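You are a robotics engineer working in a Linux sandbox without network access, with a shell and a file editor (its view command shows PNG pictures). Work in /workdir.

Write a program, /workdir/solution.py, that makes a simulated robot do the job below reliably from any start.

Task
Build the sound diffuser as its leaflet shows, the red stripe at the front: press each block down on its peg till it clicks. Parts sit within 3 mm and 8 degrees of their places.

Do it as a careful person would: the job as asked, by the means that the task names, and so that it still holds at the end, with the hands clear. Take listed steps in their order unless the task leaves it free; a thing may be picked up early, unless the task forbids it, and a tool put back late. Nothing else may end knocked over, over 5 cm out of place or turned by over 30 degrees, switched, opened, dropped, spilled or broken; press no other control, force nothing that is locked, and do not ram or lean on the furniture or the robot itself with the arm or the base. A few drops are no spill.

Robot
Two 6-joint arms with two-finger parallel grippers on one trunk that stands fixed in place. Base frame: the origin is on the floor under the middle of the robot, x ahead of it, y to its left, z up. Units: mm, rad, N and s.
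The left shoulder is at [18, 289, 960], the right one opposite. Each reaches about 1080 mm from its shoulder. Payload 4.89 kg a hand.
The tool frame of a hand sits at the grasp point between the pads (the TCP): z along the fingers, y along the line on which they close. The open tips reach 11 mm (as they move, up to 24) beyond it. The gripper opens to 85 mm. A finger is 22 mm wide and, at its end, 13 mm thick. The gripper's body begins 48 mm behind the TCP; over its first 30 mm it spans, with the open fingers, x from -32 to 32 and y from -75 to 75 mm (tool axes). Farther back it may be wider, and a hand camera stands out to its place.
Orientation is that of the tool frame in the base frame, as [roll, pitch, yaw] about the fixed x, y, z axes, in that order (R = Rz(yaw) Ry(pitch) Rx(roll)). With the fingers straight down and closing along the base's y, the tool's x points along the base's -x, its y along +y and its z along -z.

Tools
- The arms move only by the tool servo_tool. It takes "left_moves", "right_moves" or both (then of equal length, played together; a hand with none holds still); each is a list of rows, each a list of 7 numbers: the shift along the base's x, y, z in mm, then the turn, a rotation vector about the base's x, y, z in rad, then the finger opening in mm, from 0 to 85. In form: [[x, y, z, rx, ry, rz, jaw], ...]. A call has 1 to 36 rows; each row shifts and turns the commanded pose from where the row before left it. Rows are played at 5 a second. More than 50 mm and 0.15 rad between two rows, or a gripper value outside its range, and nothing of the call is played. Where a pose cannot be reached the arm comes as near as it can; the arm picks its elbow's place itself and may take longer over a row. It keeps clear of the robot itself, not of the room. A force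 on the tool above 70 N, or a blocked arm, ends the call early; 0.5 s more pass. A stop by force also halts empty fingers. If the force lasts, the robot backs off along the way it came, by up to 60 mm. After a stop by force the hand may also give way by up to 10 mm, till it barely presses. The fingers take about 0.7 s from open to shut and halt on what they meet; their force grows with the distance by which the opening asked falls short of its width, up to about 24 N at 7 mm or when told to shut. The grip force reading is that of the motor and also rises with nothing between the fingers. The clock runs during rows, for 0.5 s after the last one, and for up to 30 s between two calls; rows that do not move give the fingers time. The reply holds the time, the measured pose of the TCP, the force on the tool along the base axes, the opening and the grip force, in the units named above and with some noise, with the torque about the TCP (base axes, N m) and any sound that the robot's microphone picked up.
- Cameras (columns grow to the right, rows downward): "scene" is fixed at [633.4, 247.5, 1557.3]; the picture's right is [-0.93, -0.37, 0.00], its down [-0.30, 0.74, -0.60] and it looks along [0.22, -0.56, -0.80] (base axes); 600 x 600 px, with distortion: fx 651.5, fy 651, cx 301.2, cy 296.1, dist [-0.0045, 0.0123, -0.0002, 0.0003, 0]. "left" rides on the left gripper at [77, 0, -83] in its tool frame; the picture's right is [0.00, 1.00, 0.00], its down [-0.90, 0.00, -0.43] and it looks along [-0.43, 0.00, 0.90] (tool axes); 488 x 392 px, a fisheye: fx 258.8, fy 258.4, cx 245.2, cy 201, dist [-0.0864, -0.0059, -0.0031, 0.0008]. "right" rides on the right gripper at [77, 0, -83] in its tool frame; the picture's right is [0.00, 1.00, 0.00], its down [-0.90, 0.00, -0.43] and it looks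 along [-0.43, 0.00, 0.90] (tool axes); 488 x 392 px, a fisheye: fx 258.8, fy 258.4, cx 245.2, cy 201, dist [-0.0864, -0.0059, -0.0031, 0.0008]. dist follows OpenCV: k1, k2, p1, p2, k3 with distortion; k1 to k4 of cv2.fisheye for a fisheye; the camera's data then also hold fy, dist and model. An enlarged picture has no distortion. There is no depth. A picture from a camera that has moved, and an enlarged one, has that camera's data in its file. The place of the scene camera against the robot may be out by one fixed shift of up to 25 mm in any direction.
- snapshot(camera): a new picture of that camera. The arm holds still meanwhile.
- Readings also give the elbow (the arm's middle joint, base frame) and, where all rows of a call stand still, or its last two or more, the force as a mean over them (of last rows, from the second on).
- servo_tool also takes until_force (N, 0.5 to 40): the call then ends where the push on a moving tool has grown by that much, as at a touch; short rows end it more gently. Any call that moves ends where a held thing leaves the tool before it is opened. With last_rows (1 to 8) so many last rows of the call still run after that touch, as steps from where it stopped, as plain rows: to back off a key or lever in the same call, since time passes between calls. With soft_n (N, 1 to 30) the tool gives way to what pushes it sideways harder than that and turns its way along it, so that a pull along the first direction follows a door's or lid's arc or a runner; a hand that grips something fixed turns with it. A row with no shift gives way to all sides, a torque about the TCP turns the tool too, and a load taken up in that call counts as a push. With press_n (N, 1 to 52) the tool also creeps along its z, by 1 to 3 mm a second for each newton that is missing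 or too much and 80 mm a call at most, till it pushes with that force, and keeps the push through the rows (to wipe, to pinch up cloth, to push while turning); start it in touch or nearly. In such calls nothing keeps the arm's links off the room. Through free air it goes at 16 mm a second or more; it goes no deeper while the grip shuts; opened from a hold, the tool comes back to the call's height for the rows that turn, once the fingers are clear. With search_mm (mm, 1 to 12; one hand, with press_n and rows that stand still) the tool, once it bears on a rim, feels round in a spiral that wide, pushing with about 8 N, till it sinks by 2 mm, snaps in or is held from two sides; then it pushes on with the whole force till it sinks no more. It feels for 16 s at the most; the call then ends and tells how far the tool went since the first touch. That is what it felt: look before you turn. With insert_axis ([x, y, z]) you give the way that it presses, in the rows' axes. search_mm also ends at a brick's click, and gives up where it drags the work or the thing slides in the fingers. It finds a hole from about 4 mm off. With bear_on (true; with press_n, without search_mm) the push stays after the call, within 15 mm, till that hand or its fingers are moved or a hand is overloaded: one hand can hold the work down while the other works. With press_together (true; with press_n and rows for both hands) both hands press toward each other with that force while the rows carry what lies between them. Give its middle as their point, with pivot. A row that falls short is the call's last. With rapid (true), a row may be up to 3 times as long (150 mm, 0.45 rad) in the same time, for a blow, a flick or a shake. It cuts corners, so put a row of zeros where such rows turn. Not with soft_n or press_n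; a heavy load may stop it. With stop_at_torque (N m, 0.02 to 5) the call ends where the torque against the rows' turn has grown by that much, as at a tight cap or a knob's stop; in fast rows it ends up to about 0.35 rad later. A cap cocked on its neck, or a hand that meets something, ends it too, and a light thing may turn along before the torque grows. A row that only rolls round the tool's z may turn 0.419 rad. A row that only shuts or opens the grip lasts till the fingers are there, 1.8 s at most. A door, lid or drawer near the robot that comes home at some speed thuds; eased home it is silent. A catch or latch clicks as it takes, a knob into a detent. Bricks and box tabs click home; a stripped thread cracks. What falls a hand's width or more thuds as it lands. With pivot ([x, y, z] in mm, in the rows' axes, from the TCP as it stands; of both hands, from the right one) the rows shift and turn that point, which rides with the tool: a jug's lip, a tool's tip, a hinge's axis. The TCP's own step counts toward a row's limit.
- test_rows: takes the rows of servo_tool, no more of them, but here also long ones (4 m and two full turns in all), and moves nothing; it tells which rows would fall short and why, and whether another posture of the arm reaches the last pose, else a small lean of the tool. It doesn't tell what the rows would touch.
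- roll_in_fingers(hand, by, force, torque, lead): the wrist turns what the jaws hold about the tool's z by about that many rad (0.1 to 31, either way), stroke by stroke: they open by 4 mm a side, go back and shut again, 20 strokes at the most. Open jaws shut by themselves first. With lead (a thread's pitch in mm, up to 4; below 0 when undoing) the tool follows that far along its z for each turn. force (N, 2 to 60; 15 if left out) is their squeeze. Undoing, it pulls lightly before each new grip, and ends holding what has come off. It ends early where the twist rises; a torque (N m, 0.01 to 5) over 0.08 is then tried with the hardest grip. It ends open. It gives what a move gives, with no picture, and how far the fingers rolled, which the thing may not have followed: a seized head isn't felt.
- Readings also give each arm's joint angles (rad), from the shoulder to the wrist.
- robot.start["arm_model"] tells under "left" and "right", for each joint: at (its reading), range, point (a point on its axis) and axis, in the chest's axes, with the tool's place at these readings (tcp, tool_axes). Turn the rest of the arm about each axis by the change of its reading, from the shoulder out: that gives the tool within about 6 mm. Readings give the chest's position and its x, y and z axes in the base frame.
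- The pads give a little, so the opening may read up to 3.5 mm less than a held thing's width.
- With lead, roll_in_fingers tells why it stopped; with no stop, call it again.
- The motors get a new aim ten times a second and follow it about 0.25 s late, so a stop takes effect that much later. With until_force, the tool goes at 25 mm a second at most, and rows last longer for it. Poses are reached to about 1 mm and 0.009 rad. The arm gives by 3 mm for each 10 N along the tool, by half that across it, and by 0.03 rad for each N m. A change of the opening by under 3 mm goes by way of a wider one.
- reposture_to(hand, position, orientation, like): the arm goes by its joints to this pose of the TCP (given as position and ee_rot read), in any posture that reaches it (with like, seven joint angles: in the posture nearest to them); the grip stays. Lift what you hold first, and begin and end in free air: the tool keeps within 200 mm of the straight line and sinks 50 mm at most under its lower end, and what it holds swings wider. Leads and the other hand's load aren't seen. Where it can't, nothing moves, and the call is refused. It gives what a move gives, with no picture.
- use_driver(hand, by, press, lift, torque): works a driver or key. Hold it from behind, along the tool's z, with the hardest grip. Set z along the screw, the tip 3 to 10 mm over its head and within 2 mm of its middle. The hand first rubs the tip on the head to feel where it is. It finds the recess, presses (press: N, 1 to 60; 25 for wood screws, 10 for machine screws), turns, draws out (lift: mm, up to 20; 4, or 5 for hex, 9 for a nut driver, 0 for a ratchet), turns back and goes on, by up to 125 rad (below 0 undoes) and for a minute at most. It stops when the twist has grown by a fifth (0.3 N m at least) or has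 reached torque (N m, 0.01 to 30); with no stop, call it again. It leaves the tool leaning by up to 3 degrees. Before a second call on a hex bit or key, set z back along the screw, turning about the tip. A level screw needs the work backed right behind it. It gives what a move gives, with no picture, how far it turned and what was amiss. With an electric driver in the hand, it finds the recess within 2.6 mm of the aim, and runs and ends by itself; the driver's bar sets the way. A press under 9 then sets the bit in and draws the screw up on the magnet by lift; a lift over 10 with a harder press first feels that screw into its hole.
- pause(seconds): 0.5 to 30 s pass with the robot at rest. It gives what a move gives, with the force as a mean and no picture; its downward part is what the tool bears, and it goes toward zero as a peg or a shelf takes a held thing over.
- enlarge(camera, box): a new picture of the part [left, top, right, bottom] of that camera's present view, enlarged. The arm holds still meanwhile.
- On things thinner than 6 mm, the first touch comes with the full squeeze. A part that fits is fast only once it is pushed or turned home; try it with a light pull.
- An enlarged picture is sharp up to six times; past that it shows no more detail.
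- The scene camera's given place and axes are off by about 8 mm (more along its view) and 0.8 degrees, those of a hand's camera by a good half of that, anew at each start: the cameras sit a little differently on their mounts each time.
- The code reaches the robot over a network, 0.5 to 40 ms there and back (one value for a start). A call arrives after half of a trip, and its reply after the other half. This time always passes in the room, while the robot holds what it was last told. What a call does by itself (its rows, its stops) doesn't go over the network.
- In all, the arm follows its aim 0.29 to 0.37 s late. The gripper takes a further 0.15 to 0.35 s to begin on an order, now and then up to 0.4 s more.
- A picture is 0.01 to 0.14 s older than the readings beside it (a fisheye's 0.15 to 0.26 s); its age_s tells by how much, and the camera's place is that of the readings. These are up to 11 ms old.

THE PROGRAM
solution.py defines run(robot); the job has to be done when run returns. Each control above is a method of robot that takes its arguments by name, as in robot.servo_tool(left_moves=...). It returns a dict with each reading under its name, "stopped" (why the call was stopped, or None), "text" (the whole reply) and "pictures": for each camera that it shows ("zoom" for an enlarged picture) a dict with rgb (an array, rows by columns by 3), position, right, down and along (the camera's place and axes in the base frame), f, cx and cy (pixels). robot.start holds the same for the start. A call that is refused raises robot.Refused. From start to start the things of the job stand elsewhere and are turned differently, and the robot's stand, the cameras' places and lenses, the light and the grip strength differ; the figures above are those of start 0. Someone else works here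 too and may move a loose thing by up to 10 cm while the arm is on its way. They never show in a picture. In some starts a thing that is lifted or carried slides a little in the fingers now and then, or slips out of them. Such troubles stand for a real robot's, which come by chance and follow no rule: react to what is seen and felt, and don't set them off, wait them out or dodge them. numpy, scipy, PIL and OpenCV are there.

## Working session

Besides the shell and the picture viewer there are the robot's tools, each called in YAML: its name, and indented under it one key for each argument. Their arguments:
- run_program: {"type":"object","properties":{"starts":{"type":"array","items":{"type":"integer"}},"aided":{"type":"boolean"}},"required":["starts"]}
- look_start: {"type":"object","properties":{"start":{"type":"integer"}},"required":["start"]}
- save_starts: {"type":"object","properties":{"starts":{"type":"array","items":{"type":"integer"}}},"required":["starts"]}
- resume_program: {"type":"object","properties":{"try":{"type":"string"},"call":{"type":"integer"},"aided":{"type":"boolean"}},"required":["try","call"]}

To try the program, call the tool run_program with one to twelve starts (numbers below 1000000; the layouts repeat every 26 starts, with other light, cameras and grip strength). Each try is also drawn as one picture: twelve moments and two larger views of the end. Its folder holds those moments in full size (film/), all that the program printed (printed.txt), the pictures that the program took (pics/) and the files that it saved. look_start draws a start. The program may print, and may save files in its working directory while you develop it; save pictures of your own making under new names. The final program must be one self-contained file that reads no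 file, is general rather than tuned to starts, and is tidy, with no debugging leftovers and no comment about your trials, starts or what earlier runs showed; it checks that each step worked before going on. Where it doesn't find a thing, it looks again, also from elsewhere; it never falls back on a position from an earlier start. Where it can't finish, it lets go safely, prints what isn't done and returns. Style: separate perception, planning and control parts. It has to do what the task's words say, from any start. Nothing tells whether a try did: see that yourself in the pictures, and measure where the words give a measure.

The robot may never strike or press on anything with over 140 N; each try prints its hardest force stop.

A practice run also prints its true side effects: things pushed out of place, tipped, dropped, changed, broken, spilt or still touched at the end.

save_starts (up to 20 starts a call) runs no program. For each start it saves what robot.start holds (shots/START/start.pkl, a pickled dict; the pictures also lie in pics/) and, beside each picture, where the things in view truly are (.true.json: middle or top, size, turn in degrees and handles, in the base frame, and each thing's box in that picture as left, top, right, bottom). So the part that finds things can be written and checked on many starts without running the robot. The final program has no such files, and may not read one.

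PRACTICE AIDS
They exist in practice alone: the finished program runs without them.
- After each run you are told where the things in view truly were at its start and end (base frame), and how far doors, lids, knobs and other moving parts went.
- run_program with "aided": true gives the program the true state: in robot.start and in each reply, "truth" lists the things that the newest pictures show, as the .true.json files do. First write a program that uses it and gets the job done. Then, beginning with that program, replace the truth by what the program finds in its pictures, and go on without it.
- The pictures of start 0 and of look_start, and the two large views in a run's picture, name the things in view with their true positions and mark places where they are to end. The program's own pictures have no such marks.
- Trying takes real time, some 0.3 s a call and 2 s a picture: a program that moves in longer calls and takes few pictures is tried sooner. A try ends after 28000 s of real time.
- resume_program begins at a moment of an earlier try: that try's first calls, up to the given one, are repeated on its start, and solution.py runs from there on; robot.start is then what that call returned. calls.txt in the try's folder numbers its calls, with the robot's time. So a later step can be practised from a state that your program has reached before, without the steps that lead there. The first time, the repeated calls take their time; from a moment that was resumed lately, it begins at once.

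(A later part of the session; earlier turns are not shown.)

```bash
cd /workdir; ls; wc -l src/*.py; cat src/10_head.py src/20_things.py src/30_robot.py
```

```text
exp
pics
runs
shots
solution.py
src
start0
tools
view
   16 src/10_head.py
  363 src/20_things.py
  108 src/30_robot.py
  114 src/40_view.py
  137 src/42_fit.py
  305 src/44_find.py
  311 src/50_plan.py
  105 src/60_arm.py
  191 src/65_scout.py
  260 src/70_build.py
   77 src/90_rec.py
 1987 total
"""Builds the sound diffuser that the leaflet shows, with the right arm and its hand camera.

The file has five parts: the things of the job, the robot's geometry, perception, planning
and control.  Lengths are in mm, angles in rad and forces in N, all in the base frame.
"""
import itertools
from contextlib import suppress
from dataclasses import dataclass, field, replace
from functools import lru_cache

import cv2
import numpy as np
from scipy.ndimage import uniform_filter
from scipy.optimize import least_squares
from scipy.spatial.transform import Rotation

# ======================================================================================
# The things of the job
# ======================================================================================

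BLOCK_WIDTH = 40.0
BLOCK_HEIGHT = {"cream": 30.0, "orange": 55.0, "teal": 80.0, "brown": 105.0}  # leaflet's order
BLOCK_BEVEL = 1.2
SHADES = {"cream": ("cream", "table", "shadow", "white"), "orange": ("orange", "amber"),
          "teal": ("teal",), "brown": ("brown",)}  # the paints that a colour shows, by the light on it

PLATE, PLATE_BEVEL = np.array([194.0, 164.0, 18.0]), 1.2
ROWS, COLUMNS, PITCH = 3, 4, 41.0
PEG_SETBACK, PEG_WIDTH, PEG_HEIGHT, PEG_BEVEL = 6.0, 12.0, 13.0, 2.0
STRIPE_LENGTH, STRIPE_WIDTH, STRIPE_Y, FRONT_YAW = 185.0, 15.0, -72.0, -np.pi / 2
PEGS = list(itertools.product(range(ROWS), range(COLUMNS)))  # row 0 is next to the stripe

SHEET, SHEET_TILT = np.array([420.0, 297.0, 2.0]), 1.085
PANEL_MIDDLE, PANEL_SCALE = np.array([127.0, 69.0, 0.0]), 0.629  # "from above", on the sheet
FEEDER, LABEL_OVERHANG = np.array([118.0, 120.0, 75.0]), 26.0

UP = np.array([0.0, 0.0, 1.0])


def unit(vector):
    return vector / np.linalg.norm(vector, axis=-1, keepdims=True)


def wrap(angle, period=2 * np.pi):
    return (angle + period / 2) % period - period / 2


def turn(vector):
    return Rotation.from_rotvec(vector).as_matrix()


def turn_z(angle):
    c, s = np.cos(angle), np.sin(angle)
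    return np.array([[c, -s, 0.0], [s, c, 0.0], [0.0, 0.0, 1.0]])


def turn_vector(matrix):
    return Rotation.from_matrix(matrix).as_rotvec()


@dataclass(frozen=True, eq=False)
class Pose:
    """A frame: its origin p and its axes, the columns of R."""
    p: np.ndarray
    R: np.ndarray

    def __matmul__(self, other):
        return Pose(self.p + self.R @ other.p, self.R @ other.R)

    def inverse(self):
        return Pose(-self.R.T @ self.p, self.R.T)

    def apply(self, points):
        return points @ self.R.T + self.p

    def local(self, points):
        return (points - self.p) @ self.R

    def shifted(self, shift):
        return Pose(self.p + shift, self.R)

    def raised(self, height):
        return self.shifted(UP * height)

    def nudged(self, step):
        """Shifted by step[:3] and turned by step[3:], both in its own axes."""
        return self @ Pose(np.asarray(step[:3], float), turn(step[3:]))

    @property
    def yaw(self):
        return np.arctan2(self.R[1, 0], self.R[0, 0])


def flat_pose(x, y, z, yaw):
    return Pose(np.array([x, y, z], float), turn_z(yaw))


CORNERS = np.array(list(itertools.product((-1.0, 1.0), repeat=3)))


@dataclass(eq=False)
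class Box:
    """A cuboid: the pose of its middle and half its size."""
    pose: Pose
    half: np.ndarray

    @classmethod
    def spanning(cls, x, y, z):
        limits = np.sort(np.array([x, y, z], float))
        return cls(Pose(limits.mean(1), np.eye(3)), np.ptp(limits, axis=1) / 2)

    def carried_by(self, frame):
        return self.posed(frame @ self.pose)

    def corners(self, margin=0.0):
        return self.pose.apply(CORNERS * (self.half + margin))

    @property
    def top(self):
        return self.pose.p[2] + np.abs(self.pose.R[2]) @ self.half

    @property
    def bottom(self):
        return 2 * self.pose.p[2] - self.top

    def distance(self, points):
        """Signed distance of points from the surface."""
        excess = np.abs(self.pose.local(points)) - self.half
        return np.linalg.norm(np.maximum(excess, 0), axis=-1) + np.minimum(excess.max(-1), 0)

    def hides(self, eye, points, margin=0.0):
        """Whether the cuboid stands between the eye and each point."""
        start = self.pose.local(eye)
        way = self.pose.local(points) - start
        way[np.abs(way) < 1e-9] = 1e-9
        a, b = (-self.half - margin - start) / way, (self.half + margin - start) / way
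        enter, leave = np.minimum(a, b).max(-1), np.maximum(a, b).min(-1)
        return (enter < leave) & (enter < 1) & (leave > 0)

    def skin(self, spacing):
        """Points all over the surface."""
        ticks = [np.linspace(-h, h, int(np.ceil(2 * h / spacing)) + 1) for h in self.half]
        grid = np.stack(np.meshgrid(*ticks), -1).reshape(-1, 3)
        return self.pose.apply(grid[(np.abs(grid) > self.half - 1e-6).any(1)])

    def overlaps(self, others, depth=3.0):
        """Whether it reaches this deep into any of the other cuboids."""
        points = np.vstack([self.skin(10), Box(self.pose, self.half / 2).skin(15)])
        return any((other.distance(points) < -depth).any() for other in others)

    def posed(self, pose):
        return replace(self, pose=pose)

    def solids(self):
        return [self]

    def outline(self, eye, spacing=5.0, level_bevel=0.0):
        """Points on the edges that show from the eye, their directions and their haziness in mm."""
        eye, axes = self.pose.local(eye), np.eye(3)
        rows = [np.zeros((0, 7))]
        for axis, first, second in itertools.product(range(3), (-1, 1), (-1, 1)):
            a, b = first * axes[axis - 1], second * axes[axis - 2]
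            corner, bevel = (a + b) * self.half, level_bevel * (axis < 2)
            over_a, over_b = (eye - corner) @ a, (eye - corner) @ b
            if max(over_a, over_b) <= 0:
                continue
            if min(over_a, over_b) > 0:
                corner, haze = corner - bevel * (a + b) / 2, bevel
            else:
                corner, haze = corner - bevel * (a if (over_a > over_b) == (over_a + over_b > 0) else b), 0.0
            length = self.half[axis] - 2.5
            ticks = np.linspace(-length, length, int(2 * length / spacing) + 1)
            rows.append(np.array([*corner, *axes[axis], haze]) + ticks[:, None] * np.eye(7)[axis])
        rows = np.vstack(rows)
        return self.pose.apply(rows[:, :3]), rows[:, 3:6] @ self.pose.R.T, rows[:, 6]

    def faces(self, ticks=(-0.65, 0.0, 0.65)):
        """Points on the faces, away from the edges."""
        face = np.array(list(itertools.product(ticks, ticks, (-1.0, 1.0))))
        return self.pose.apply(np.vstack([np.roll(face, axis, 1) for axis in range(3)]) * self.half)


@dataclass(eq=False)
class Block(Box):
    """A diffuser block.  Its own z runs from the socket to the top."""
    colour: str = ""

    @classmethod
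    def at(cls, colour, pose=Pose(np.zeros(3), np.eye(3))):
        return cls(pose, np.array([BLOCK_WIDTH, BLOCK_WIDTH, BLOCK_HEIGHT[colour]]) / 2, colour)

    def resting(self, place, yaw, tilt):
        """The block standing (tilt 0) or lying (a quarter turn) on a place."""
        axes = turn_z(yaw) @ turn([0.0, tilt, 0.0])
        return self.posed(Pose(place + UP * (np.abs(axes[2]) @ self.half), axes))

    def flipped(self):
        return self.posed(self.pose.nudged([0, 0, 0, 0, np.pi, 0]))

    def outline(self, eye):
        return super().outline(eye, 3.0, BLOCK_BEVEL)

    def patches(self):
        """Points on the surface, with the paints that they may show."""
        return [(SHADES[self.colour], self.faces())]

    def graspable_turns(self):
        """Of the four poses about its own z in which it looks the same, those whose y is not steep."""
        poses = [self.pose @ flat_pose(0, 0, 0, k * np.pi / 2) for k in range(4)]
        return [pose for pose in poses if abs(pose.R[2, 1]) < 0.75]

    @property
    def upright(self):
        return self.pose.R[2, 2] > 0.99


@dataclass(eq=False)
class Board:
    """The peg board.  Its frame lies in the plate's top, with y pointing away from the stripe."""
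    pose: Pose
    built: dict = field(default_factory=dict)

    @property
    def table(self):
        return self.pose.p[2] - PLATE[2]

    @property
    def turn_to_front(self):
        """The turn that would bring the stripe to the side that faces the robot."""
        return wrap(FRONT_YAW - self.pose.yaw)

    @staticmethod
    def peg_place(peg):
        row, column = peg
        return np.array([(column - (COLUMNS - 1) / 2) * PITCH,
                         (row - (ROWS - 1) / 2) * PITCH + PEG_SETBACK, 0.0])

    def seat(self, peg, colour):
        """A block of this colour as it sits on this peg."""
        middle = self.peg_place(peg) + UP * BLOCK_HEIGHT[colour] / 2
        return Block.at(colour, self.pose @ Pose(middle, np.eye(3)))

    def blocks(self):
        return [self.seat(peg, colour) for peg, colour in self.built.items()]

    def plate(self):
        return Box(self.pose.raised(-PLATE[2] / 2), PLATE / 2)

    def free_pegs(self):
        half = np.array([PEG_WIDTH, PEG_WIDTH, PEG_HEIGHT]) / 2
        return [Box(self.pose @ Pose(self.peg_place(peg) + UP * half[2], np.eye(3)), half)
                for peg in PEGS if peg not in self.built]

    def stripe(self):
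        return Box(self.pose @ flat_pose(0, STRIPE_Y, 0, 0), np.array([STRIPE_LENGTH, STRIPE_WIDTH, 0]) / 2)

    def posed(self, pose):
        return replace(self, pose=pose)

    def solids(self):
        return [self.plate(), *self.blocks()]

    def outline(self, eye):
        parts = [self.plate().outline(eye, 6.0, PLATE_BEVEL), self.stripe().outline(eye, 6.0)]
        parts += [block.outline(eye) for block in self.blocks()]
        parts += [peg.outline(eye, 6.0, PEG_BEVEL) for peg in self.free_pegs()]
        return map(np.concatenate, zip(*parts))

    def patches(self):
        stripe = [(x, STRIPE_Y, 0) for x in np.linspace(-85, 85, 40) if abs(x) > 35]
        plate = [self.peg_place(peg) + (side * 17, 17, 0) for peg in PEGS for side in (-1, 1)]
        patches = [(("red",), self.pose.apply(np.array(stripe))), (("grey",), self.pose.apply(np.array(plate)))]
        return patches + [patch for block in self.blocks() for patch in block.patches()]


@dataclass(eq=False)
class Leaflet:
    """The leaning leaflet.  Its frame lies on the table, at the sheet's lower edge under the panel."""
    pose: Pose

    def on_sheet(self, place):
        leaning = self.pose @ Pose(np.zeros(3), turn([SHEET_TILT, 0.0, 0.0]))
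        return leaning @ Pose(place - [PANEL_MIDDLE[0], 0, 0], np.eye(3))

    def drawn(self, places):
        """Where places on the board are drawn in the panel."""
        return self.on_sheet(PANEL_MIDDLE).apply(np.asarray(places) * PANEL_SCALE)

    def posed(self, pose):
        return Leaflet(pose)

    def solids(self):
        return [Box(self.on_sheet(SHEET * [0, 0.5, -0.5]), SHEET / 2)]

    def outline(self, eye):
        frames = [(np.zeros(3), PLATE[:2]), (np.array([0, STRIPE_Y, 0]), (STRIPE_LENGTH, STRIPE_WIDTH))]
        frames += [(Board.peg_place(peg), (BLOCK_WIDTH, BLOCK_WIDTH)) for peg in PEGS]
        parts = [Box(self.on_sheet(PANEL_MIDDLE + place * PANEL_SCALE), np.append(size, 0) * PANEL_SCALE / 2)
                 .outline(eye) for place, size in frames]
        return map(np.concatenate, zip(*parts))

    def patches(self):
        ticks = np.linspace(-70, 70, 12)
        paper = [(side * (PLATE[0] / 2 + 9), y, 0) for y in ticks for side in (-1, 1)]
        return [(("red",), self.drawn([(x, STRIPE_Y, 0) for x in ticks])),
                (("white", "cream", "table"), self.drawn(paper))]


class Feeder(Box):
    """The label feeder that stands beside the blocks.  Its label sticks out towards the robot."""

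    def patches(self):
        return [(("grey", "white"), self.faces())]

    def with_label(self):
        away = flat_pose(*self.pose.p, wrap(self.pose.yaw, np.pi / 2))
        extra = np.array([LABEL_OVERHANG / 2, 0.0, 0.0])
        return Box(away @ Pose(-extra, np.eye(3)), self.half + extra + 2)


@dataclass
class Scene:
    """All that is known of the table."""
    board: Board = None
    loose: list = field(default_factory=list)
    fixtures: list = field(default_factory=list)
    pattern: dict = field(default_factory=dict)
    tabletop: np.ndarray = None  # the outline of an area that is sure to be table
    load: Block = None  # the block in the hand, in the tool's frame

    def without(self, *blocks):
        return replace(self, loose=[block for block in self.loose if block not in blocks])

    def solids(self):
        return self.loose + self.board.solids() + self.fixtures

    def obstacles(self):
        """What the hand must keep clear of.  A finger may just brush a peg's chamfer."""
        pegs = [Box(peg.pose, peg.half - [3.2, 3.2, 0.0]) for peg in self.board.free_pegs()]
        return self.solids() + pegs

    def blocks(self):
        return self.loose + self.board.blocks()

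    @property
    def seated(self):
        return len(self.board.built) if self.board else 0

    def lacks(self, colour):
        """How many blocks of a colour are not accounted for."""
        return len(PEGS) // len(BLOCK_HEIGHT) - sum(block.colour == colour for block in self.blocks())

    def lacking(self):
        return [colour for colour in BLOCK_HEIGHT if self.lacks(colour) > 0]

    def has_room_for(self, block):
        """Whether a block could be at rest there: on or against something, and inside nothing."""
        height = block.bottom - self.board.table
        supported = height < 5 or block.overlaps(self.solids() + self.board.free_pegs(), -5.0)
        return supported and height > -6 and not block.overlaps(self.solids(), 5.0)

    def stands(self, block):
        return block.upright and block.bottom < self.board.table + 5

    def open_pegs(self, colour):
        return [peg for peg in PEGS if self.pattern[peg] == colour and peg not in self.board.built]

    def peg_under(self, block):
        """The peg that a loose block has slid onto, if it is one of its own."""
        for peg in self.open_pegs(block.colour):
            off = block.pose.p - self.board.seat(peg, block.colour).pose.p
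            if block.upright and np.linalg.norm(off[:2]) < 3 and off[2] < 9:
                return peg
        return None

    def next_colour(self):
        return next((colour for colour in BLOCK_HEIGHT if self.open_pegs(colour)), None)


# ======================================================================================
# The robot's geometry
# ======================================================================================

FINGERS_DOWN = np.diag([-1.0, 1.0, -1.0])
WIDE_OPEN = 85.0
FINGER_WIDTH, FINGER_THICKNESS = 22.0, 13.5
CAMERA_PLACE = np.array([77.0, 0.0, -84.0])


def hand_axes(heading, lean=0.0):
    """Tool axes with the camera looking towards heading and the fingers leaning that way."""
    return turn_z(heading) @ turn([0.0, -lean, 0.0]) @ FINGERS_DOWN


def heading_of(axes):
    return np.arctan2(-axes[0, 1], axes[1, 1])


def tip_reach(opening):
    """How far the finger tips stand beyond the TCP."""
    return np.sqrt(57.15 ** 2 - (opening / 2 - 5.7) ** 2) - 33.2


def finger_boxes(opening):
    gap, tip, width = opening / 2, tip_reach(opening), FINGER_WIDTH / 2
    boxes = []
    for side in (-1, 1):
        boxes.append(Box.spanning((-width, width), (side * gap, side * (gap + FINGER_THICKNESS)),
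                                  (tip - 39, tip)))
        boxes.append(Box.spanning((-14, 14), (side * gap, side * (gap + 19)), (tip - 58, tip - 37)))
        boxes.append(Box.spanning((-14, 14), (side * gap, side * (gap + 31)), (tip - 58, tip - 43)))
    return boxes


BODY_BOXES = [Box.spanning((-14, 14), (57, 75), (-95, -34)),
              Box.spanning((-14, 14), (-75, -57), (-95, -34)),
              Box.spanning((-20, 20), (-58, 58), (-100, -46))]
WRIST_BOXES = [Box.spanning((-38, 38), (-38, 38), (-200, -100)),
               Box.spanning((-70, -36), (-34, 34), (-170, -98)),
               Box.spanning((38, 99), (-14, 14), (-128, -82))]


class Kinematics:
    """What the arm can reach in its elbow-up posture, from the robot's own arm model."""
    BEND_RESERVE, ROLL_RESERVE, LINK_RADIUS = 10.0, 0.12, 62.0

    def __init__(self, model, chest):
        point, axis = np.array(model["point"]), np.array(model["axis"])
        tcp, along = np.array(model["tcp"]), np.array(model["tool_axes"])[2]
        normal = axis[1]

        def span(a, b):
            return np.linalg.norm(np.cross(a - b, normal))

        self.base = point[0] + chest
        self.tool = (tcp - point[5]) @ along
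        wrist = tcp - self.tool * along
        self.offset = (wrist - point[0]) @ normal
        self.link = span(wrist, point[4])
        self.length = span(point[3], point[1]) + span(point[4], point[3])
        self.roll_range = model["range"][6][1]

    def bearing(self, point):
        return np.arctan2(point[1] - self.base[1], point[0] - self.base[0])

    def polar(self, bearing, radius, height):
        return np.append(self.base[:2] + radius * np.array([np.cos(bearing), np.sin(bearing)]), height)

    def drawn_in(self, pose, radius):
        """The pose, brought in towards the shoulder if it lies farther out than radius."""
        radius = min(radius, np.linalg.norm((pose.p - self.base)[:2]))
        return Pose(self.polar(self.bearing(pose.p), radius, pose.p[2]), pose.R)

    def posture(self, pose):
        """The arm's stretch, its last joint's angle and three points along the wrist."""
        along = pose.R[:, 2]
        wrist = pose.p - self.tool * along
        radius = max(np.linalg.norm((wrist - self.base)[:2]), 2 * abs(self.offset))
        normal = turn_z(self.bearing(wrist) - np.arcsin(self.offset / radius))[:, 1]
        outward = unit(np.cross(along, normal))
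        knee = wrist - self.link * outward
        forearm_end = knee - self.offset * normal
        roll = np.arctan2(outward @ pose.R[:, 1], -outward @ pose.R[:, 0])
        return np.linalg.norm(forearm_end - self.base), roll, np.array([wrist, knee, forearm_end])

    def reaches(self, pose, spare=0.0):
        """Whether the arm reaches a pose with its reserves, and with this share of them on top."""
        stretch, roll, _ = self.posture(pose)
        return (stretch < self.length - self.BEND_RESERVE * (1 + spare)
                and abs(roll) < self.roll_range - self.ROLL_RESERVE * (1 + spare))

    def line(self, start, end, step=40.0, step_angle=0.13):
        """Poses from start to end; the wrist turns the way that its last joint allows."""
        def unwrapped(pose):
            rough = self.bearing(pose.p) - self.posture(pose)[1]
            return rough + wrap(heading_of(pose.R) - rough)

        first, last = unwrapped(start), unwrapped(end)
        lean = turn_z(-first) @ start.R
        change = turn_vector(turn_z(-last) @ end.R @ lean.T)
        angle = np.hypot(last - first, np.linalg.norm(change))
        count = int(np.ceil(max(np.linalg.norm(end.p - start.p) / step, angle / step_angle, 1)))
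        return [Pose(start.p + t * (end.p - start.p),
                     turn_z(first + t * (last - first)) @ turn(t * change) @ lean)
                for t in np.arange(1, count + 1) / count]
```

```bash
cd /workdir; cat src/50_plan.py
```

```text
# ======================================================================================
# Planning
# ======================================================================================

PAD = np.array([0.0, 0.0, tip_reach(BLOCK_WIDTH) - 10.0])  # the part of the pads that is aimed
PICK_OPENINGS, RELEASE_OPENING = (58.0, 49.0), 45.0
LEANS = (0.0, 0.2, -0.2, 0.35, -0.35, 0.5, -0.5, 0.65, -0.65, 0.8, -0.8, 0.95, -0.95)
SINKS, HANDLE_SINK = (11.0, 7.0, 4.0), 28.0
LEAST_ROOM, AMPLE_ROOM, HEADROOM, SHYING = 2.0, 7.0, 16.0, 0.8


@lru_cache
def hand_skin(opening):
    """Points on the hand in the tool's frame, and the extra room that each is to be given."""
    closing = Pose(UP * max(tip_reach(BLOCK_WIDTH) - tip_reach(opening), 0.0), np.eye(3))
    parts = [(box.carried_by(closing).skin(6), 0.0) for box in finger_boxes(opening)]
    parts += [(box.skin(10), 3.0) for box in BODY_BOXES] + [(box.skin(14), 7.0) for box in WRIST_BOXES]
    return (np.vstack([points for points, _ in parts]),
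            np.concatenate([np.full(len(points), extra) for points, extra in parts]))


def gap(points, extra, obstacles, limit):
    """The least distance between the points and the obstacles, up to a limit."""
    middle = points.mean(0)
    radius = np.linalg.norm(points - middle, axis=1).max() + np.max(extra)
    for box in obstacles:
        low = points[:, 2] - extra < box.top + limit
        if low.any() and box.distance(middle) < radius + limit:
            limit = min(limit, (box.distance(points[low]) - np.broadcast_to(extra, len(points))[low]).min())
    return limit


def grip_on(block, lean, sink, short=0.0):
    """The tool's pose in a block's frame, with the pads this far under its top and short of its axis."""
    axes = hand_axes(0.0, lean)
    return Pose(UP * (block.half[2] - sink) - axes @ (PAD + UP * short), axes)


def top_grips(block):
    """Merit and pose of the grips by which a standing block can be seated."""
    return [(0.12 * sink - 1.4 * abs(lean), grip_on(block, lean, sink)) for lean in LEANS for sink in SINKS]


def all_grips(block):
    """Merit and pose of grips from every side, at either end of a block and at its middle."""
    middle = block.half[2]
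    return [(-0.1 * short - 0.01 * abs(sink - middle), grip_on(block, lean, sink, short))
            for short in (0.0, 11.0) for sink in (middle, SINKS[0], 2 * middle - SINKS[0])
            for lean in np.arange(32) * np.pi / 16]


def backed_off(tool, distance=40.0):
    """The pose from which the hand comes down to this one, staying in the plane of its pads."""
    closing = tool.R[:, 1]
    return tool.shifted(distance * unit(UP - closing * closing[2]))


def best(options):
    """Of tuples that begin with a merit or None, the one with the highest merit."""
    return max((option for option in options if option[0] is not None), key=lambda option: option[0], default=None)


@dataclass
class Move:
    """One block's way: how it is held, the poses in which it is left and taken, and its peg if it is seated."""
    grip: Pose
    goal: Pose
    peg: tuple = None
    block: Block = None
    start: Pose = None
    opening: float = None


class Planner:
    """Chooses moves and ways that the arm can reach without touching anything."""

    def __init__(self, kinematics, scene):
        self.kinematics, self.scene = kinematics, scene

    def supposing(self, gone, added=()):
        """A planner for the scene with some blocks taken away, and others added."""
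        return Planner(self.kinematics, replace(self.scene, loose=[*self.scene.without(*gone).loose, *added]))

    def room(self, tool, opening, obstacles):
        """How much room the hand and the wrist have at this pose."""
        points, extra = hand_skin(opening)
        points = np.vstack([tool.apply(points), self.kinematics.posture(tool)[2]])
        extra = np.append(extra, [self.kinematics.LINK_RADIUS] * 3)
        over_table = (points[:, 2] - extra).min() - self.scene.board.table
        return gap(points, extra, obstacles, min(over_table, AMPLE_ROOM))

    def aloft(self, tool):
        """The pose above this one at which the hand clears every block, wherever one may stand."""
        scene = self.scene
        tops = [box.top for box in scene.blocks()] + [scene.board.table + max(BLOCK_HEIGHT.values())]
        return tool.raised(max(max(tops) + HEADROOM - tool.apply(hand_skin(BLOCK_WIDTH)[0])[:, 2].min(), 0.0))

    def lift_over(self, poses):
        """How much higher than these poses the hand and its load must be to pass everything."""
        scene = self.scene
        points = np.vstack([hand_skin(BLOCK_WIDTH)[0], scene.load.skin(10)])
        points = np.vstack([pose.apply(points) for pose in poses])
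        lift = scene.board.table + HEADROOM - points[:, 2].min()
        for box in scene.blocks() + [scene.board.plate(), *scene.board.free_pegs()]:
            shadow = cv2.boxPoints(cv2.minAreaRect(box.corners()[:, :2].astype(np.float32)))
            offsets = points[:, :2] - shadow[0]
            sides = shadow[[1, 3]] - shadow[0]
            lengths = np.linalg.norm(sides, axis=1)
            along = offsets @ unit(sides).T
            over = ((along > -HEADROOM) & (along < lengths + HEADROOM)).all(1)
            lift = max(lift, box.top + HEADROOM - points[over, 2].min(initial=np.inf))
        return lift

    def merit(self, tool, opening, obstacles):
        """How good a pose is to work in; None if the arm cannot come down to it freely."""
        if tool.R[2, 2] > -0.5 or not all(self.kinematics.reaches(tool.raised(h), 0.6) for h in (0, 135)):
            return None
        distances = (0.0,) if abs(tool.R[2, 1]) < 0.05 else (0.0, 20.0, 40.0)
        room = min(self.room(backed_off(tool, distance), opening, obstacles) for distance in distances)
        roll, tilt = abs(self.kinematics.posture(tool)[1]), np.arccos(min(-tool.R[2, 2], 1.0))
        return None if room < LEAST_ROOM else -12.0 / room - 0.1 * roll - 0.5 * tilt ** 2

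    def best_pick(self, blocks, grip):
        """Merit, block, pose and opening of the best way to take one of the blocks with this grip."""
        obstacles = self.scene.obstacles()
        return best((self.merit(pose @ grip, opening, obstacles), block, pose, opening)
                    for block in blocks for pose in block.graspable_turns() for opening in PICK_OPENINGS)

    def best_drop(self, goals, grip):
        """Merit, pose and peg of the best way to leave a block that is held with this grip."""
        obstacles = self.scene.obstacles()
        found = [(self.merit(pose @ grip, RELEASE_OPENING, obstacles), bonus, pose, peg)
                 for bonus, block, peg in goals for pose in block.graspable_turns()]
        return best((merit + bonus, pose, peg) for merit, bonus, pose, peg in found if merit is not None)

    def best_move(self, blocks, grips, goals):
        """The best move of one of the blocks, with one of the grips, to one of the goals; or None."""
        move, record, perfect = None, -np.inf, -12.0 / AMPLE_ROOM
        for bonus, grip in grips:
            pick = self.best_pick(blocks, grip) if bonus + 2 * perfect > record else None
            if pick and bonus + pick[0] + perfect > record:
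                drop = self.supposing([pick[1]]).best_drop(goals, grip)
                if drop and bonus + pick[0] + drop[0] > record:
                    move, record = Move(grip, *drop[1:], *pick[1:]), bonus + pick[0] + drop[0]
        return move

    def free_spots(self):
        """Places on the table within easy reach, the roomiest first."""
        scene = self.scene
        places = [place for place in WORK_AREA[::4, ::4].reshape(-1, 2)
                  if cv2.pointPolygonTest(scene.tabletop, tuple(place), True) > 15]
        points = at_height(np.array(places), scene.board.table + 10)
        room = np.min([box.distance(points) - 0.15 * (box.top - scene.board.table) for box in scene.solids()], 0)
        far = np.linalg.norm((points - self.kinematics.base)[:, :2], axis=1) - 0.85 * self.kinematics.length
        spots = []
        for index in np.argsort(0.1 * np.maximum(far, 0) - np.minimum(room, 110)):
            if room[index] > 35 and all(np.linalg.norm(points[index] - spot) > 60 for spot in spots):
                spots.append(points[index])
        return [spot - UP * 10 for spot in spots[:5]]

    def rests(self, block, spots, tilt):
        """Goals for a block on the spots: standing, or lying with its top towards the robot."""
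        obstacles = self.scene.without(block).obstacles()
        goals = [(-0.3 * rank, block.resting(spot, self.kinematics.bearing(spot) + np.pi + yaw, tilt), None)
                 for rank, spot in enumerate(spots) for yaw in ((0.0, 0.8, -0.8) if tilt else (0.0, 0.8))]
        return [goal for goal in goals if gap(goal[1].skin(20), 0.0, obstacles, 20.0) > 8]

    def seating(self):
        """A move that seats a block of the colour that is due, or None."""
        scene, colour = self.scene, self.scene.next_colour()
        blocks = [block for block in scene.loose if block.colour == colour and block.upright]
        goals = [(0.0, scene.board.seat(peg, colour), peg) for peg in scene.open_pegs(colour)]
        goals = [goal for goal in goals if not goal[1].overlaps(scene.loose, -2.0)]
        return self.best_move(blocks, top_grips(blocks[0]), goals) if blocks else None

    def shifting(self, block, spots):
        """A move that stands the block on one of the spots, else lays it there ready to be stood up; or None."""
        if block.upright:
            return self.best_move([block], top_grips(block), self.rests(block, spots, 0.0))
        laid = [goal for goal in self.rests(block, spots, np.pi / 2)
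                if np.linalg.norm(goal[1].pose.apply(UP * 30) - block.pose.apply(UP * 30)) > 25]
        return (self.best_move([block], all_grips(block), self.rests(block, spots, 0.0))
                or self.best_move([block], all_grips(block), laid))

    def unloading(self, origin):
        """A move that leaves the block in the hand where it stood before, or on a free spot; or None."""
        scene, spots, grip = self.scene, self.free_spots(), self.scene.load.pose.inverse()
        back = [(0.0, origin, None)] if scene.stands(origin) and scene.has_room_for(origin) else []
        for goals in (back, self.rests(origin, spots, 0.0), self.rests(origin, spots, np.pi / 2)):
            drop = self.best_drop(goals, grip)
            if drop:
                return Move(grip, *drop[1:])
        return None

    def righting(self, blocks):
        """A move that gets on with standing one of these fallen blocks up, or None."""
        moves = (self.shifting(block, self.supposing([block]).free_spots()) for block in blocks)
        return next(filter(None, moves), None)

    def due_move(self):
        """A move that seats a block of the colour that is due, or rights one that is needed for that."""
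        scene = self.scene
        return self.seating() or self.righting(
            [block for block in scene.loose if not scene.stands(block)
             and (block.colour == scene.next_colour() or block.overlaps([scene.board.plate()], -20.0))])

    def making_way(self, block, gone=()):
        """A move that shifts a block so that, with some others gone too, a due move can be made; or None."""
        for spot in self.free_spots():
            move = self.shifting(block, [spot])
            if move and self.supposing([block, *gone], [block.posed(move.goal)]).due_move():
                return move
        return None

    def next_move(self):
        """Rights a fallen block or seats one, else shifts a block to make way for that.  None if nothing helps."""
        scene, colour = self.scene, self.scene.next_colour()
        wanted = [block for block in scene.loose if block.colour == colour]
        move = (self.righting([block for block in scene.loose if not scene.stands(block)]) or self.seating()
                or next(filter(None, map(self.making_way, filter(scene.stands, wanted))), None))
        if move or not wanted:
            return move
        crowded = np.array([block.pose.p for block in wanted]
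                           + [scene.board.seat(peg, colour).pose.p for peg in scene.open_pegs(colour)])
        in_way = sorted(scene.without(*wanted).loose, key=lambda block: -block.distance(crowded).min())
        if not self.supposing(in_way).due_move():
            return None
        for block in list(in_way):
            fewer = [other for other in in_way if other is not block]
            in_way = fewer if self.supposing(fewer).due_move() else in_way
        return next(filter(None, (self.making_way(block, in_way) for block in reversed(in_way))), None)

    def over(self, block):
        """A pose from which the shut fingertips can press down on a block, or None."""
        for lean in LEANS:
            pick = self.best_pick([block], grip_on(block, lean, -25.0))
            if pick:
                return pick[2] @ grip_on(block, lean, -25.0)
        return None

    def viewpoint(self, point, turned, lean, distance):
        """A pose within reach from which the camera sees a point from about this side and distance."""
        bearing = self.kinematics.bearing(point)
        axes = hand_axes(bearing + turned, lean)
        pose = self.aloft(Pose(point - axes @ (unit(np.array([-0.22, 0.0, 1.0])) * distance + CAMERA_PLACE), axes))
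        nearer = [pose.shifted(-shift * turn_z(bearing)[:, 0]) for shift in range(0, 300, 10)]
        return next(filter(self.kinematics.reaches, nearer), pose)

    def passage(self, peg):
        """Shifts from a peg's seat that lead a block down to the peg, shying from each neighbour's rim."""
        board, shifts = self.scene.board, []
        for colour, rim in reversed(BLOCK_HEIGHT.items()):
            steps = [np.subtract(peg, other) for other, built in board.built.items() if built == colour]
            steps = [step / np.abs(step).sum() ** 2 for step in steps if np.abs(step).max() == 1]
            if steps:
                rows, columns = np.sum(steps, 0).clip(-1, 1)
                aside = board.pose.R @ [columns, rows, 0.0] * SHYING
                shifts += [aside + UP * (rim + 4), aside + UP * (rim - 3)]
        return shifts + [UP * (PEG_HEIGHT + 4)]

    def way(self, start, end, opening):
        """Poses that lead up from start and across to above end, or None.  A load is carried no higher than need be."""
        scene, kinematics = self.scene, self.kinematics

        def crossing(stops):
            return [pose for a, b in zip(stops, stops[1:]) for pose in kinematics.line(a, b, 20.0)]

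        def free(pose):
            return (kinematics.reaches(pose, -0.6) and self.room(pose, opening, scene.fixtures) > 0
                    and not (scene.load and scene.load.carried_by(pose).overlaps(scene.fixtures, -5.0)))

        for radius in (np.inf, 820.0, 740.0, 660.0, 580.0):
            stops = [start, kinematics.drawn_in(start, radius), kinematics.drawn_in(end, radius), end]
            if scene.load:
                stops = [pose.raised(-pose.p[2]) for pose in stops]
                level = self.lift_over(crossing(stops))
            else:
                level = max(self.aloft(pose.raised(-500)).p[2] for pose in (start, end))
            stops = [pose.raised(max(level - pose.p[2], 0.0)) for pose in stops]
            if all(map(free, crossing(stops))):
                return stops
        return None

    def swivel(self):
        """Poses through which the board can slide clear of the fixtures and turn its stripe to the front."""
        board, swing = self.scene.board, np.hypot(*PLATE[:2]) / 2 + 12
        shifts = grid_of((90, 10), (90, 10), 0, 0, 0, 0)[:, :3]
        middles = board.pose.p - UP * PLATE[2] + shifts
        shifts = shifts[np.all([box.distance(middles) > swing for box in self.scene.fixtures], 0)]
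        if not len(shifts):
            return []
        shift, angle = shifts[np.linalg.norm(shifts, axis=1).argmin()], board.turn_to_front
        slides = np.linspace(0, 1, int(np.linalg.norm(shift) / 5) + 1)[1:]
        turns = np.linspace(0, angle, int(abs(angle) / 0.06) + 2)[1:]
        return ([board.pose.shifted(share * shift) for share in slides]
                + [board.pose.shifted(shift) @ flat_pose(0, 0, 0, yaw) for yaw in turns])

    def stroke(self):
        """The tool's poses for as much of the swivel as one grip on the middlemost tall block allows."""
        board, path, strokes = self.scene.board, self.swivel(), []
        handle = max(board.blocks(), key=lambda block: block.top - np.linalg.norm((block.pose.p - board.pose.p)[:2]))
        for lean, pose in itertools.product(LEANS, handle.graspable_turns()):
            tool = pose @ grip_on(handle, lean, HANDLE_SINK)
            if self.merit(tool, PICK_OPENINGS[-1], self.scene.obstacles()) is not None:
                tools = (step @ board.pose.inverse() @ tool for step in path)
                tools = list(itertools.takewhile(
                    lambda pose: self.merit(pose, RELEASE_OPENING, self.scene.fixtures) is not None, tools))
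                strokes.append((len(tools) - 10 * abs(lean) if tools else None, [tool] + tools))
        return strokes and best(strokes) and best(strokes)[1]
```

```bash
cd /workdir; cat src/60_arm.py src/65_scout.py
```

```text
# ======================================================================================
# Control
# ======================================================================================

class Trouble(Exception):
    """A step did not work."""


class Arm:
    """One arm with its gripper, its senses and its camera."""
    MOST_ROWS, SETTLING_ROWS = 36, 2

    def __init__(self, robot, side):
        self.robot, self.side = robot, side
        self.kinematics = Kinematics(robot.start["arm_model"][side], np.array(robot.start["chest position"]))
        self.reading = robot.start
        self.jaw = min(self.opening, WIDE_OPEN)
        self.aim = self.pose
        self.sounds = ""  # what was heard since this was last emptied
        self.fastenings = 0  # how often a block was heard to click on, less how often one popped off
        picture = robot.start["pictures"][side]
        axes = np.column_stack([picture[key] for key in ("right", "down", "along")])
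        self.lens = Lens(picture)
        self.camera = Camera(Pose(CAMERA_PLACE, Rotation.from_matrix(self.pose.R.T @ axes).as_matrix()))

    @property
    def pose(self):
        angles = self.reading[self.side + "_ee_rot"]
        return Pose(np.array(self.reading[self.side + "_position"], float),
                    Rotation.from_euler("xyz", angles).as_matrix())

    @property
    def opening(self):
        return self.reading[self.side + "_opening"]

    @property
    def force(self):
        return np.array(self.reading.get(self.side + "_mean force", self.reading[self.side + "_force"]))

    def holds(self, width):
        return abs(self.opening - width) < 4 and "left the tool" not in (self.reading.get("stopped") or "")

    @property
    def clicked(self):
        """Whether a block was heard to click on, and not to pop off again."""
        return self.sounds.rfind("snap") > self.sounds.rfind("pop")

    def look(self, mask, at=None):
        """A view of the hand camera: the whole picture, or enlarged around some points."""
        if at is None:
            picture = self.robot.snapshot(camera=self.side)["pictures"][self.side]
        else:
            pixels = self.lens.project((self.pose @ self.camera.mount).local(at))
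            half = np.clip(np.ptp(pixels, axis=0).max() / 2, 40, 150)
            middle = np.clip((pixels.min(0) + pixels.max(0)) / 2, half, self.lens.size - half)
            box = [int(edge) for edge in (*(middle - half), *(middle + half))]
            picture = self.robot.enlarge(camera=self.side, box=box)["pictures"]["zoom"]
        return View(picture, self.camera, self.pose, mask)

    def play(self, rows, **options):
        """Plays rows; true if nothing stopped them."""
        for first in range(0, len(rows), self.MOST_ROWS):
            moves = [[float(value) for value in row] for row in rows[first:first + self.MOST_ROWS]]
            try:
                self.reading = self.robot.servo_tool(**{self.side + "_moves": moves}, **options)
            except self.robot.Refused as refusal:
                self.aim = self.pose
                raise Trouble(f"a move was refused ({refusal})") from refusal
            heard = str(self.reading.get("heard") or "")
            self.sounds += heard
            self.fastenings += heard.count("snap") - heard.count("pop")
            log("heard", heard) if heard else 0
            if self.reading["stopped"]:
                log("stopped", self.reading["stopped"][:110], self.force)
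                self.aim = self.pose
                return False
        return True

    def follow(self, poses, step=40.0, settle=True, **options):
        """Moves through the poses in straight lines; true if it got to the last one."""
        rows = []
        for goal in poses:
            for pose in self.kinematics.line(self.aim, goal, step):
                rows.append([*(pose.p - self.aim.p), *turn_vector(pose.R @ self.aim.R.T), self.jaw])
                self.aim = pose
        rows = [row for row in rows if any(np.abs(row[:6]) > 1e-6)]
        if settle:
            rows += [[0.0] * 6 + [self.jaw]] * self.SETTLING_ROWS
        return self.play(rows, **options)

    def home_in(self, goal, tries=4):
        """Takes up what the servo leaves of the way to a pose nearby."""
        for _ in range(tries):
            pose = self.pose
            shift, rotation = goal.p - pose.p, turn_vector(goal.R @ pose.R.T)
            log("   home", shift, rotation * 1e3)
            if np.linalg.norm(shift[:2]) < 0.35 and abs(shift[2]) < 1.0 and np.linalg.norm(rotation) < 0.005:
                break
            self.follow([Pose(self.aim.p + shift, turn(rotation) @ self.aim.R)])

    def set_jaw(self, opening):
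        self.jaw = opening
        self.play([[0.0] * 6 + [opening]] * 3)


class Pilot:
    """Takes the hand where it is to go, and notices when its load is lost."""

    def __init__(self, arm, planner):
        self.arm, self.planner, self.scene = arm, planner, planner.scene

    @property
    def held(self):
        return self.scene.load.carried_by(self.arm.pose)

    def move(self, poses, step=40.0, **options):
        """Moves straight through the poses; true if nothing stopped the hand."""
        free = self.arm.follow(poses, step, **options)
        if self.scene.load and not self.arm.holds(BLOCK_WIDTH):
            self.scene.load = None
            raise Trouble("a block slipped out of the fingers")
        return free

    def rise(self, height, step=40.0, **options):
        return self.move([self.arm.aim.raised(height)], step, **options)

    def get_clear(self):
        """Draws the empty hand up from among the blocks."""
        if self.scene.board and not self.scene.load:
            self.move([backed_off(self.arm.aim, 25.0)], 8.0, settle=False)
            self.move([self.planner.aloft(self.arm.aim)], settle=False)

    def try_to_go(self, pose):
        """Goes to a pose, or as far above it as there is something near; false if there is no way."""
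        way = self.planner.way(self.arm.aim, pose, self.arm.jaw) if self.scene.board else [pose]
        if way and not self.move(way):
            raise Trouble("the arm was stopped on its way")
        return bool(way)

    def go(self, pose):
        if not self.try_to_go(pose):
            raise Trouble("there is no free way for the arm")


# A survey's station is a bearing and radius from the shoulder, and the hand's turn and lean.
SURVEYS = [[(bearing, 720, 0.0, 0.0) for bearing in (-0.1, 0.21, 0.52)]
           + [(bearing, 870, 0.0, 0.35) for bearing in (0.52, 0.21, -0.1)],
           [(bearing, 760, 1.2, 0.0) for bearing in (-0.25, 0.05, 0.35)]
           + [(bearing, 760, -1.2, 0.0) for bearing in (0.7, 0.4, 0.1)]]
SURVEY_HEIGHT = 1000.0
# A close look's station is the hand's turn and lean, and the camera's distance.
ROUND_BOARD = [(0.0, 0.6, 330), (1.2, 0.0, 280), (0.0, 0.0, 280), (-1.2, 0.0, 280)]
ROUND_BLOCK = [(1.8, 0.3, 240), (0.0, 0.45, 250), (-1.8, 0.3, 240)]
BEFORE_LEAFLET = [(0.3, 0.6, 330), (-0.3, 0.6, 330)]


class Scout:
    """Looks about with the hand camera and keeps the scene up to date."""

    def __init__(self, pilot):
        self.pilot, self.arm, self.planner, self.scene = pilot, pilot.arm, pilot.planner, pilot.scene
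        self.surveys = itertools.cycle(SURVEYS)

    def look(self, at=None):
        load = [self.scene.load] if self.scene.load else []
        return self.arm.look(finger_boxes(self.arm.opening) + BODY_BOXES + load, at)

    def survey(self, stations):
        self.arm.jaw = WIDE_OPEN
        poses = [Pose(self.arm.kinematics.polar(bearing, radius, SURVEY_HEIGHT), hand_axes(bearing + turned, lean))
                 for bearing, radius, turned, lean in stations]
        views = [self.look() for pose in poses if self.pilot.try_to_go(pose)]
        if not views:
            raise Trouble("there is no place to look from")
        return views

    def look_round(self, points, stations):
        """Enlarged views of the points, from those of the stations that the hand can get to."""
        poses = [self.planner.viewpoint(points.mean(0), *station) for station in stations]
        return [self.look(points) for pose in poses if self.pilot.try_to_go(pose)]

    def explore(self):
        """Finds everything for the first time and reads the leaflet.  Each call looks from other places."""
        scene = self.scene
        views = self.survey(next(self.surveys))
        self.arm.camera.table_paint = table_paint(views)
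        self.measure_board(views)
        table, screens = scene.board.table, scene.board.solids()
        leaflet, feeder = find_leaflet(views, table, screens), find_feeder(views, table, screens)
        if not leaflet:
            raise Trouble("the leaflet is not to be seen")
        scene.fixtures = leaflet.solids() + ([feeder.with_label()] if feeder else [])
        self.take_stock(views)
        resting = scene.loose + [scene.board.plate()] + ([feeder] if feeder else [])
        scene.tabletop = cv2.convexHull(np.vstack([box.corners()[:, :2] for box in resting]).astype(np.float32))
        panel = leaflet.drawn(CORNERS * PLATE * [0.6, 0.6, 0.0])
        scene.pattern = (read_pattern(leaflet, views, scene.loose)
                         or read_pattern(leaflet, self.look_round(panel, BEFORE_LEAFLET), scene.loose))
        log("found", len(scene.loose), feeder and feeder.pose.p, leaflet.pose.p, scene.pattern == PATTERN)
        if not scene.pattern:
            raise Trouble("the leaflet cannot be read")

    def measure_board(self, views):
        """Finds the board, and fits the camera's mount to close views of it."""
        scene, camera, mount = self.scene, self.arm.camera, self.arm.camera.mount
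        scene.board = find_board(views, find_table(views), {})
        close = self.look_round(scene.board.plate().corners(12), ROUND_BOARD) if scene.board else []
        board = calibrate(scene.board, close, views) if len(close) > 2 else None
        log("board", board and (board.pose.p, np.degrees(board.pose.yaw), camera.mount.p, Match.of(board, close, [])))
        if not board or not Match.of(board, close, []).sure:
            camera.mount = mount
            raise Trouble("the board is not to be seen")
        scene.board = board

    def take_stock(self, views=None):
        """Finds out where the board and the blocks are now, with a second survey if one is not enough."""
        scene, views = self.scene, views or self.survey(SURVEYS[0])
        board = relocate_board(scene, views) or relocate_board(scene, self.survey(SURVEYS[1]))
        if not board:
            raise Trouble("the board is not to be seen")
        scene.board = board
        confirm_blocks(scene, views)
        self.find_blocks(views)
        if scene.lacking():
            more = self.survey(SURVEYS[1])
            self.find_blocks(more)
            views = views + more
        for index, block in enumerate(scene.loose):
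            close = [] if block.upright else self.look_round(block.corners(15), ROUND_BLOCK)
            scene.loose[index] = oriented(block, views + close, scene.without(block).solids())
        log("stock", len(scene.loose), len(scene.board.built), scene.board.pose.p,
            [(b.colour, b.pose.p, b.pose.R[:, 2]) for b in scene.loose if not scene.stands(b)])

    def find_blocks(self, views):
        """Adds the blocks that the scene lacks, with a closer look at each doubtful one."""
        scene = self.scene
        doubtful = add_resting_blocks(scene, views)
        for colour in scene.lacking():
            for suspect in suspects(doubtful, views, colour, scene)[:4]:
                close = self.look_round(suspect.corners(25), ROUND_BLOCK)
                if close:
                    block, match = fit_closely(suspect, close, scene)
                    log("  close", block.colour, block.pose.p, "%.2f" % block.pose.R[2, 2], len(close), match)
                    if match.sure and match.edges > 0.76 and scene.has_room_for(block):
                        scene.loose.append(block)
                if not scene.lacks(colour):
                    break

    def check_block(self, block, pose):
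        """Measures a block from just above it, and makes sure that the others are where they were."""
        view, rest = self.look(), self.scene.without(block)
        block, match = track(block.posed(pose), [view], rest.solids())
        log("take", block.colour, block.pose.p, block.pose.p - pose.p, match)
        if match.edges < 0.55 or match.paint < 0.4:
            raise Trouble("a block is not where it was")
        log("  others", sorted((m for m in (Match.of(b, [view], self.scene.without(b).solids()) for b in rest.loose) if m.sight > 40), key=lambda m: m.edges)[:2])
        if any(Match.of(other, [view], self.scene.without(other).solids()).refuted for other in rest.loose):
            raise Trouble("a block has been moved")
        return block

    def check_board(self, reach):
        """Measures the board from just above it."""
        scene = self.scene
        board, match = track(scene.board, [self.look()], scene.loose, reach, reach / 100)
        log("  board", board.pose.p - scene.board.pose.p, "%.1f" % (wrap(board.pose.yaw - scene.board.pose.yaw) * 1e3), match)
        if match.edges < 0.55:
            raise Trouble("the board is not where it was")
        scene.board = board

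    def check_load(self):
        """Measures how the block sits in the fingers, if it shows well enough."""
        held = self.pilot.held
        found, match = track_held(held, self.arm.look([], held.corners(7)), self.scene.solids())
        change = held.pose.inverse() @ found.pose
        log("  held", change.p, turn_vector(change.R) * 1e3, match)
        if match.sight >= 30:
            if match.edges < 0.6:
                raise Trouble("a block does not sit in the fingers as it should")
            self.scene.load = found.carried_by(self.arm.pose.inverse())

    def check_work(self):
        """Makes sure that every block that was seated shows on its peg."""
        scene = self.scene
        views = self.look_round(scene.board.plate().corners(40), ROUND_BOARD[1:])
        board, match = track(scene.board, views, scene.fixtures) if views else (None, None)
        if not board or not match.sure:
            raise Trouble("the board is not where it was")
        log("work", match, board.pose.p, "%.1f" % np.degrees(board.pose.yaw), board.pose.p - scene.board.pose.p, "%.1f" % np.degrees(wrap(board.pose.yaw - scene.board.pose.yaw)),
            sorted([Match.of(board.seat(peg, colour), views, board.solids()) for peg, colour in board.built.items()], key=lambda m: m.edges)[:2])
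        seated = {peg: colour for peg, colour in board.built.items()
                  if not Match.of(board.seat(peg, colour), views, board.solids()).refuted}
        scene.board = Board(board.pose, seated)
        if len(seated) < len(board.built):
            raise Trouble("a block has left its peg")
```

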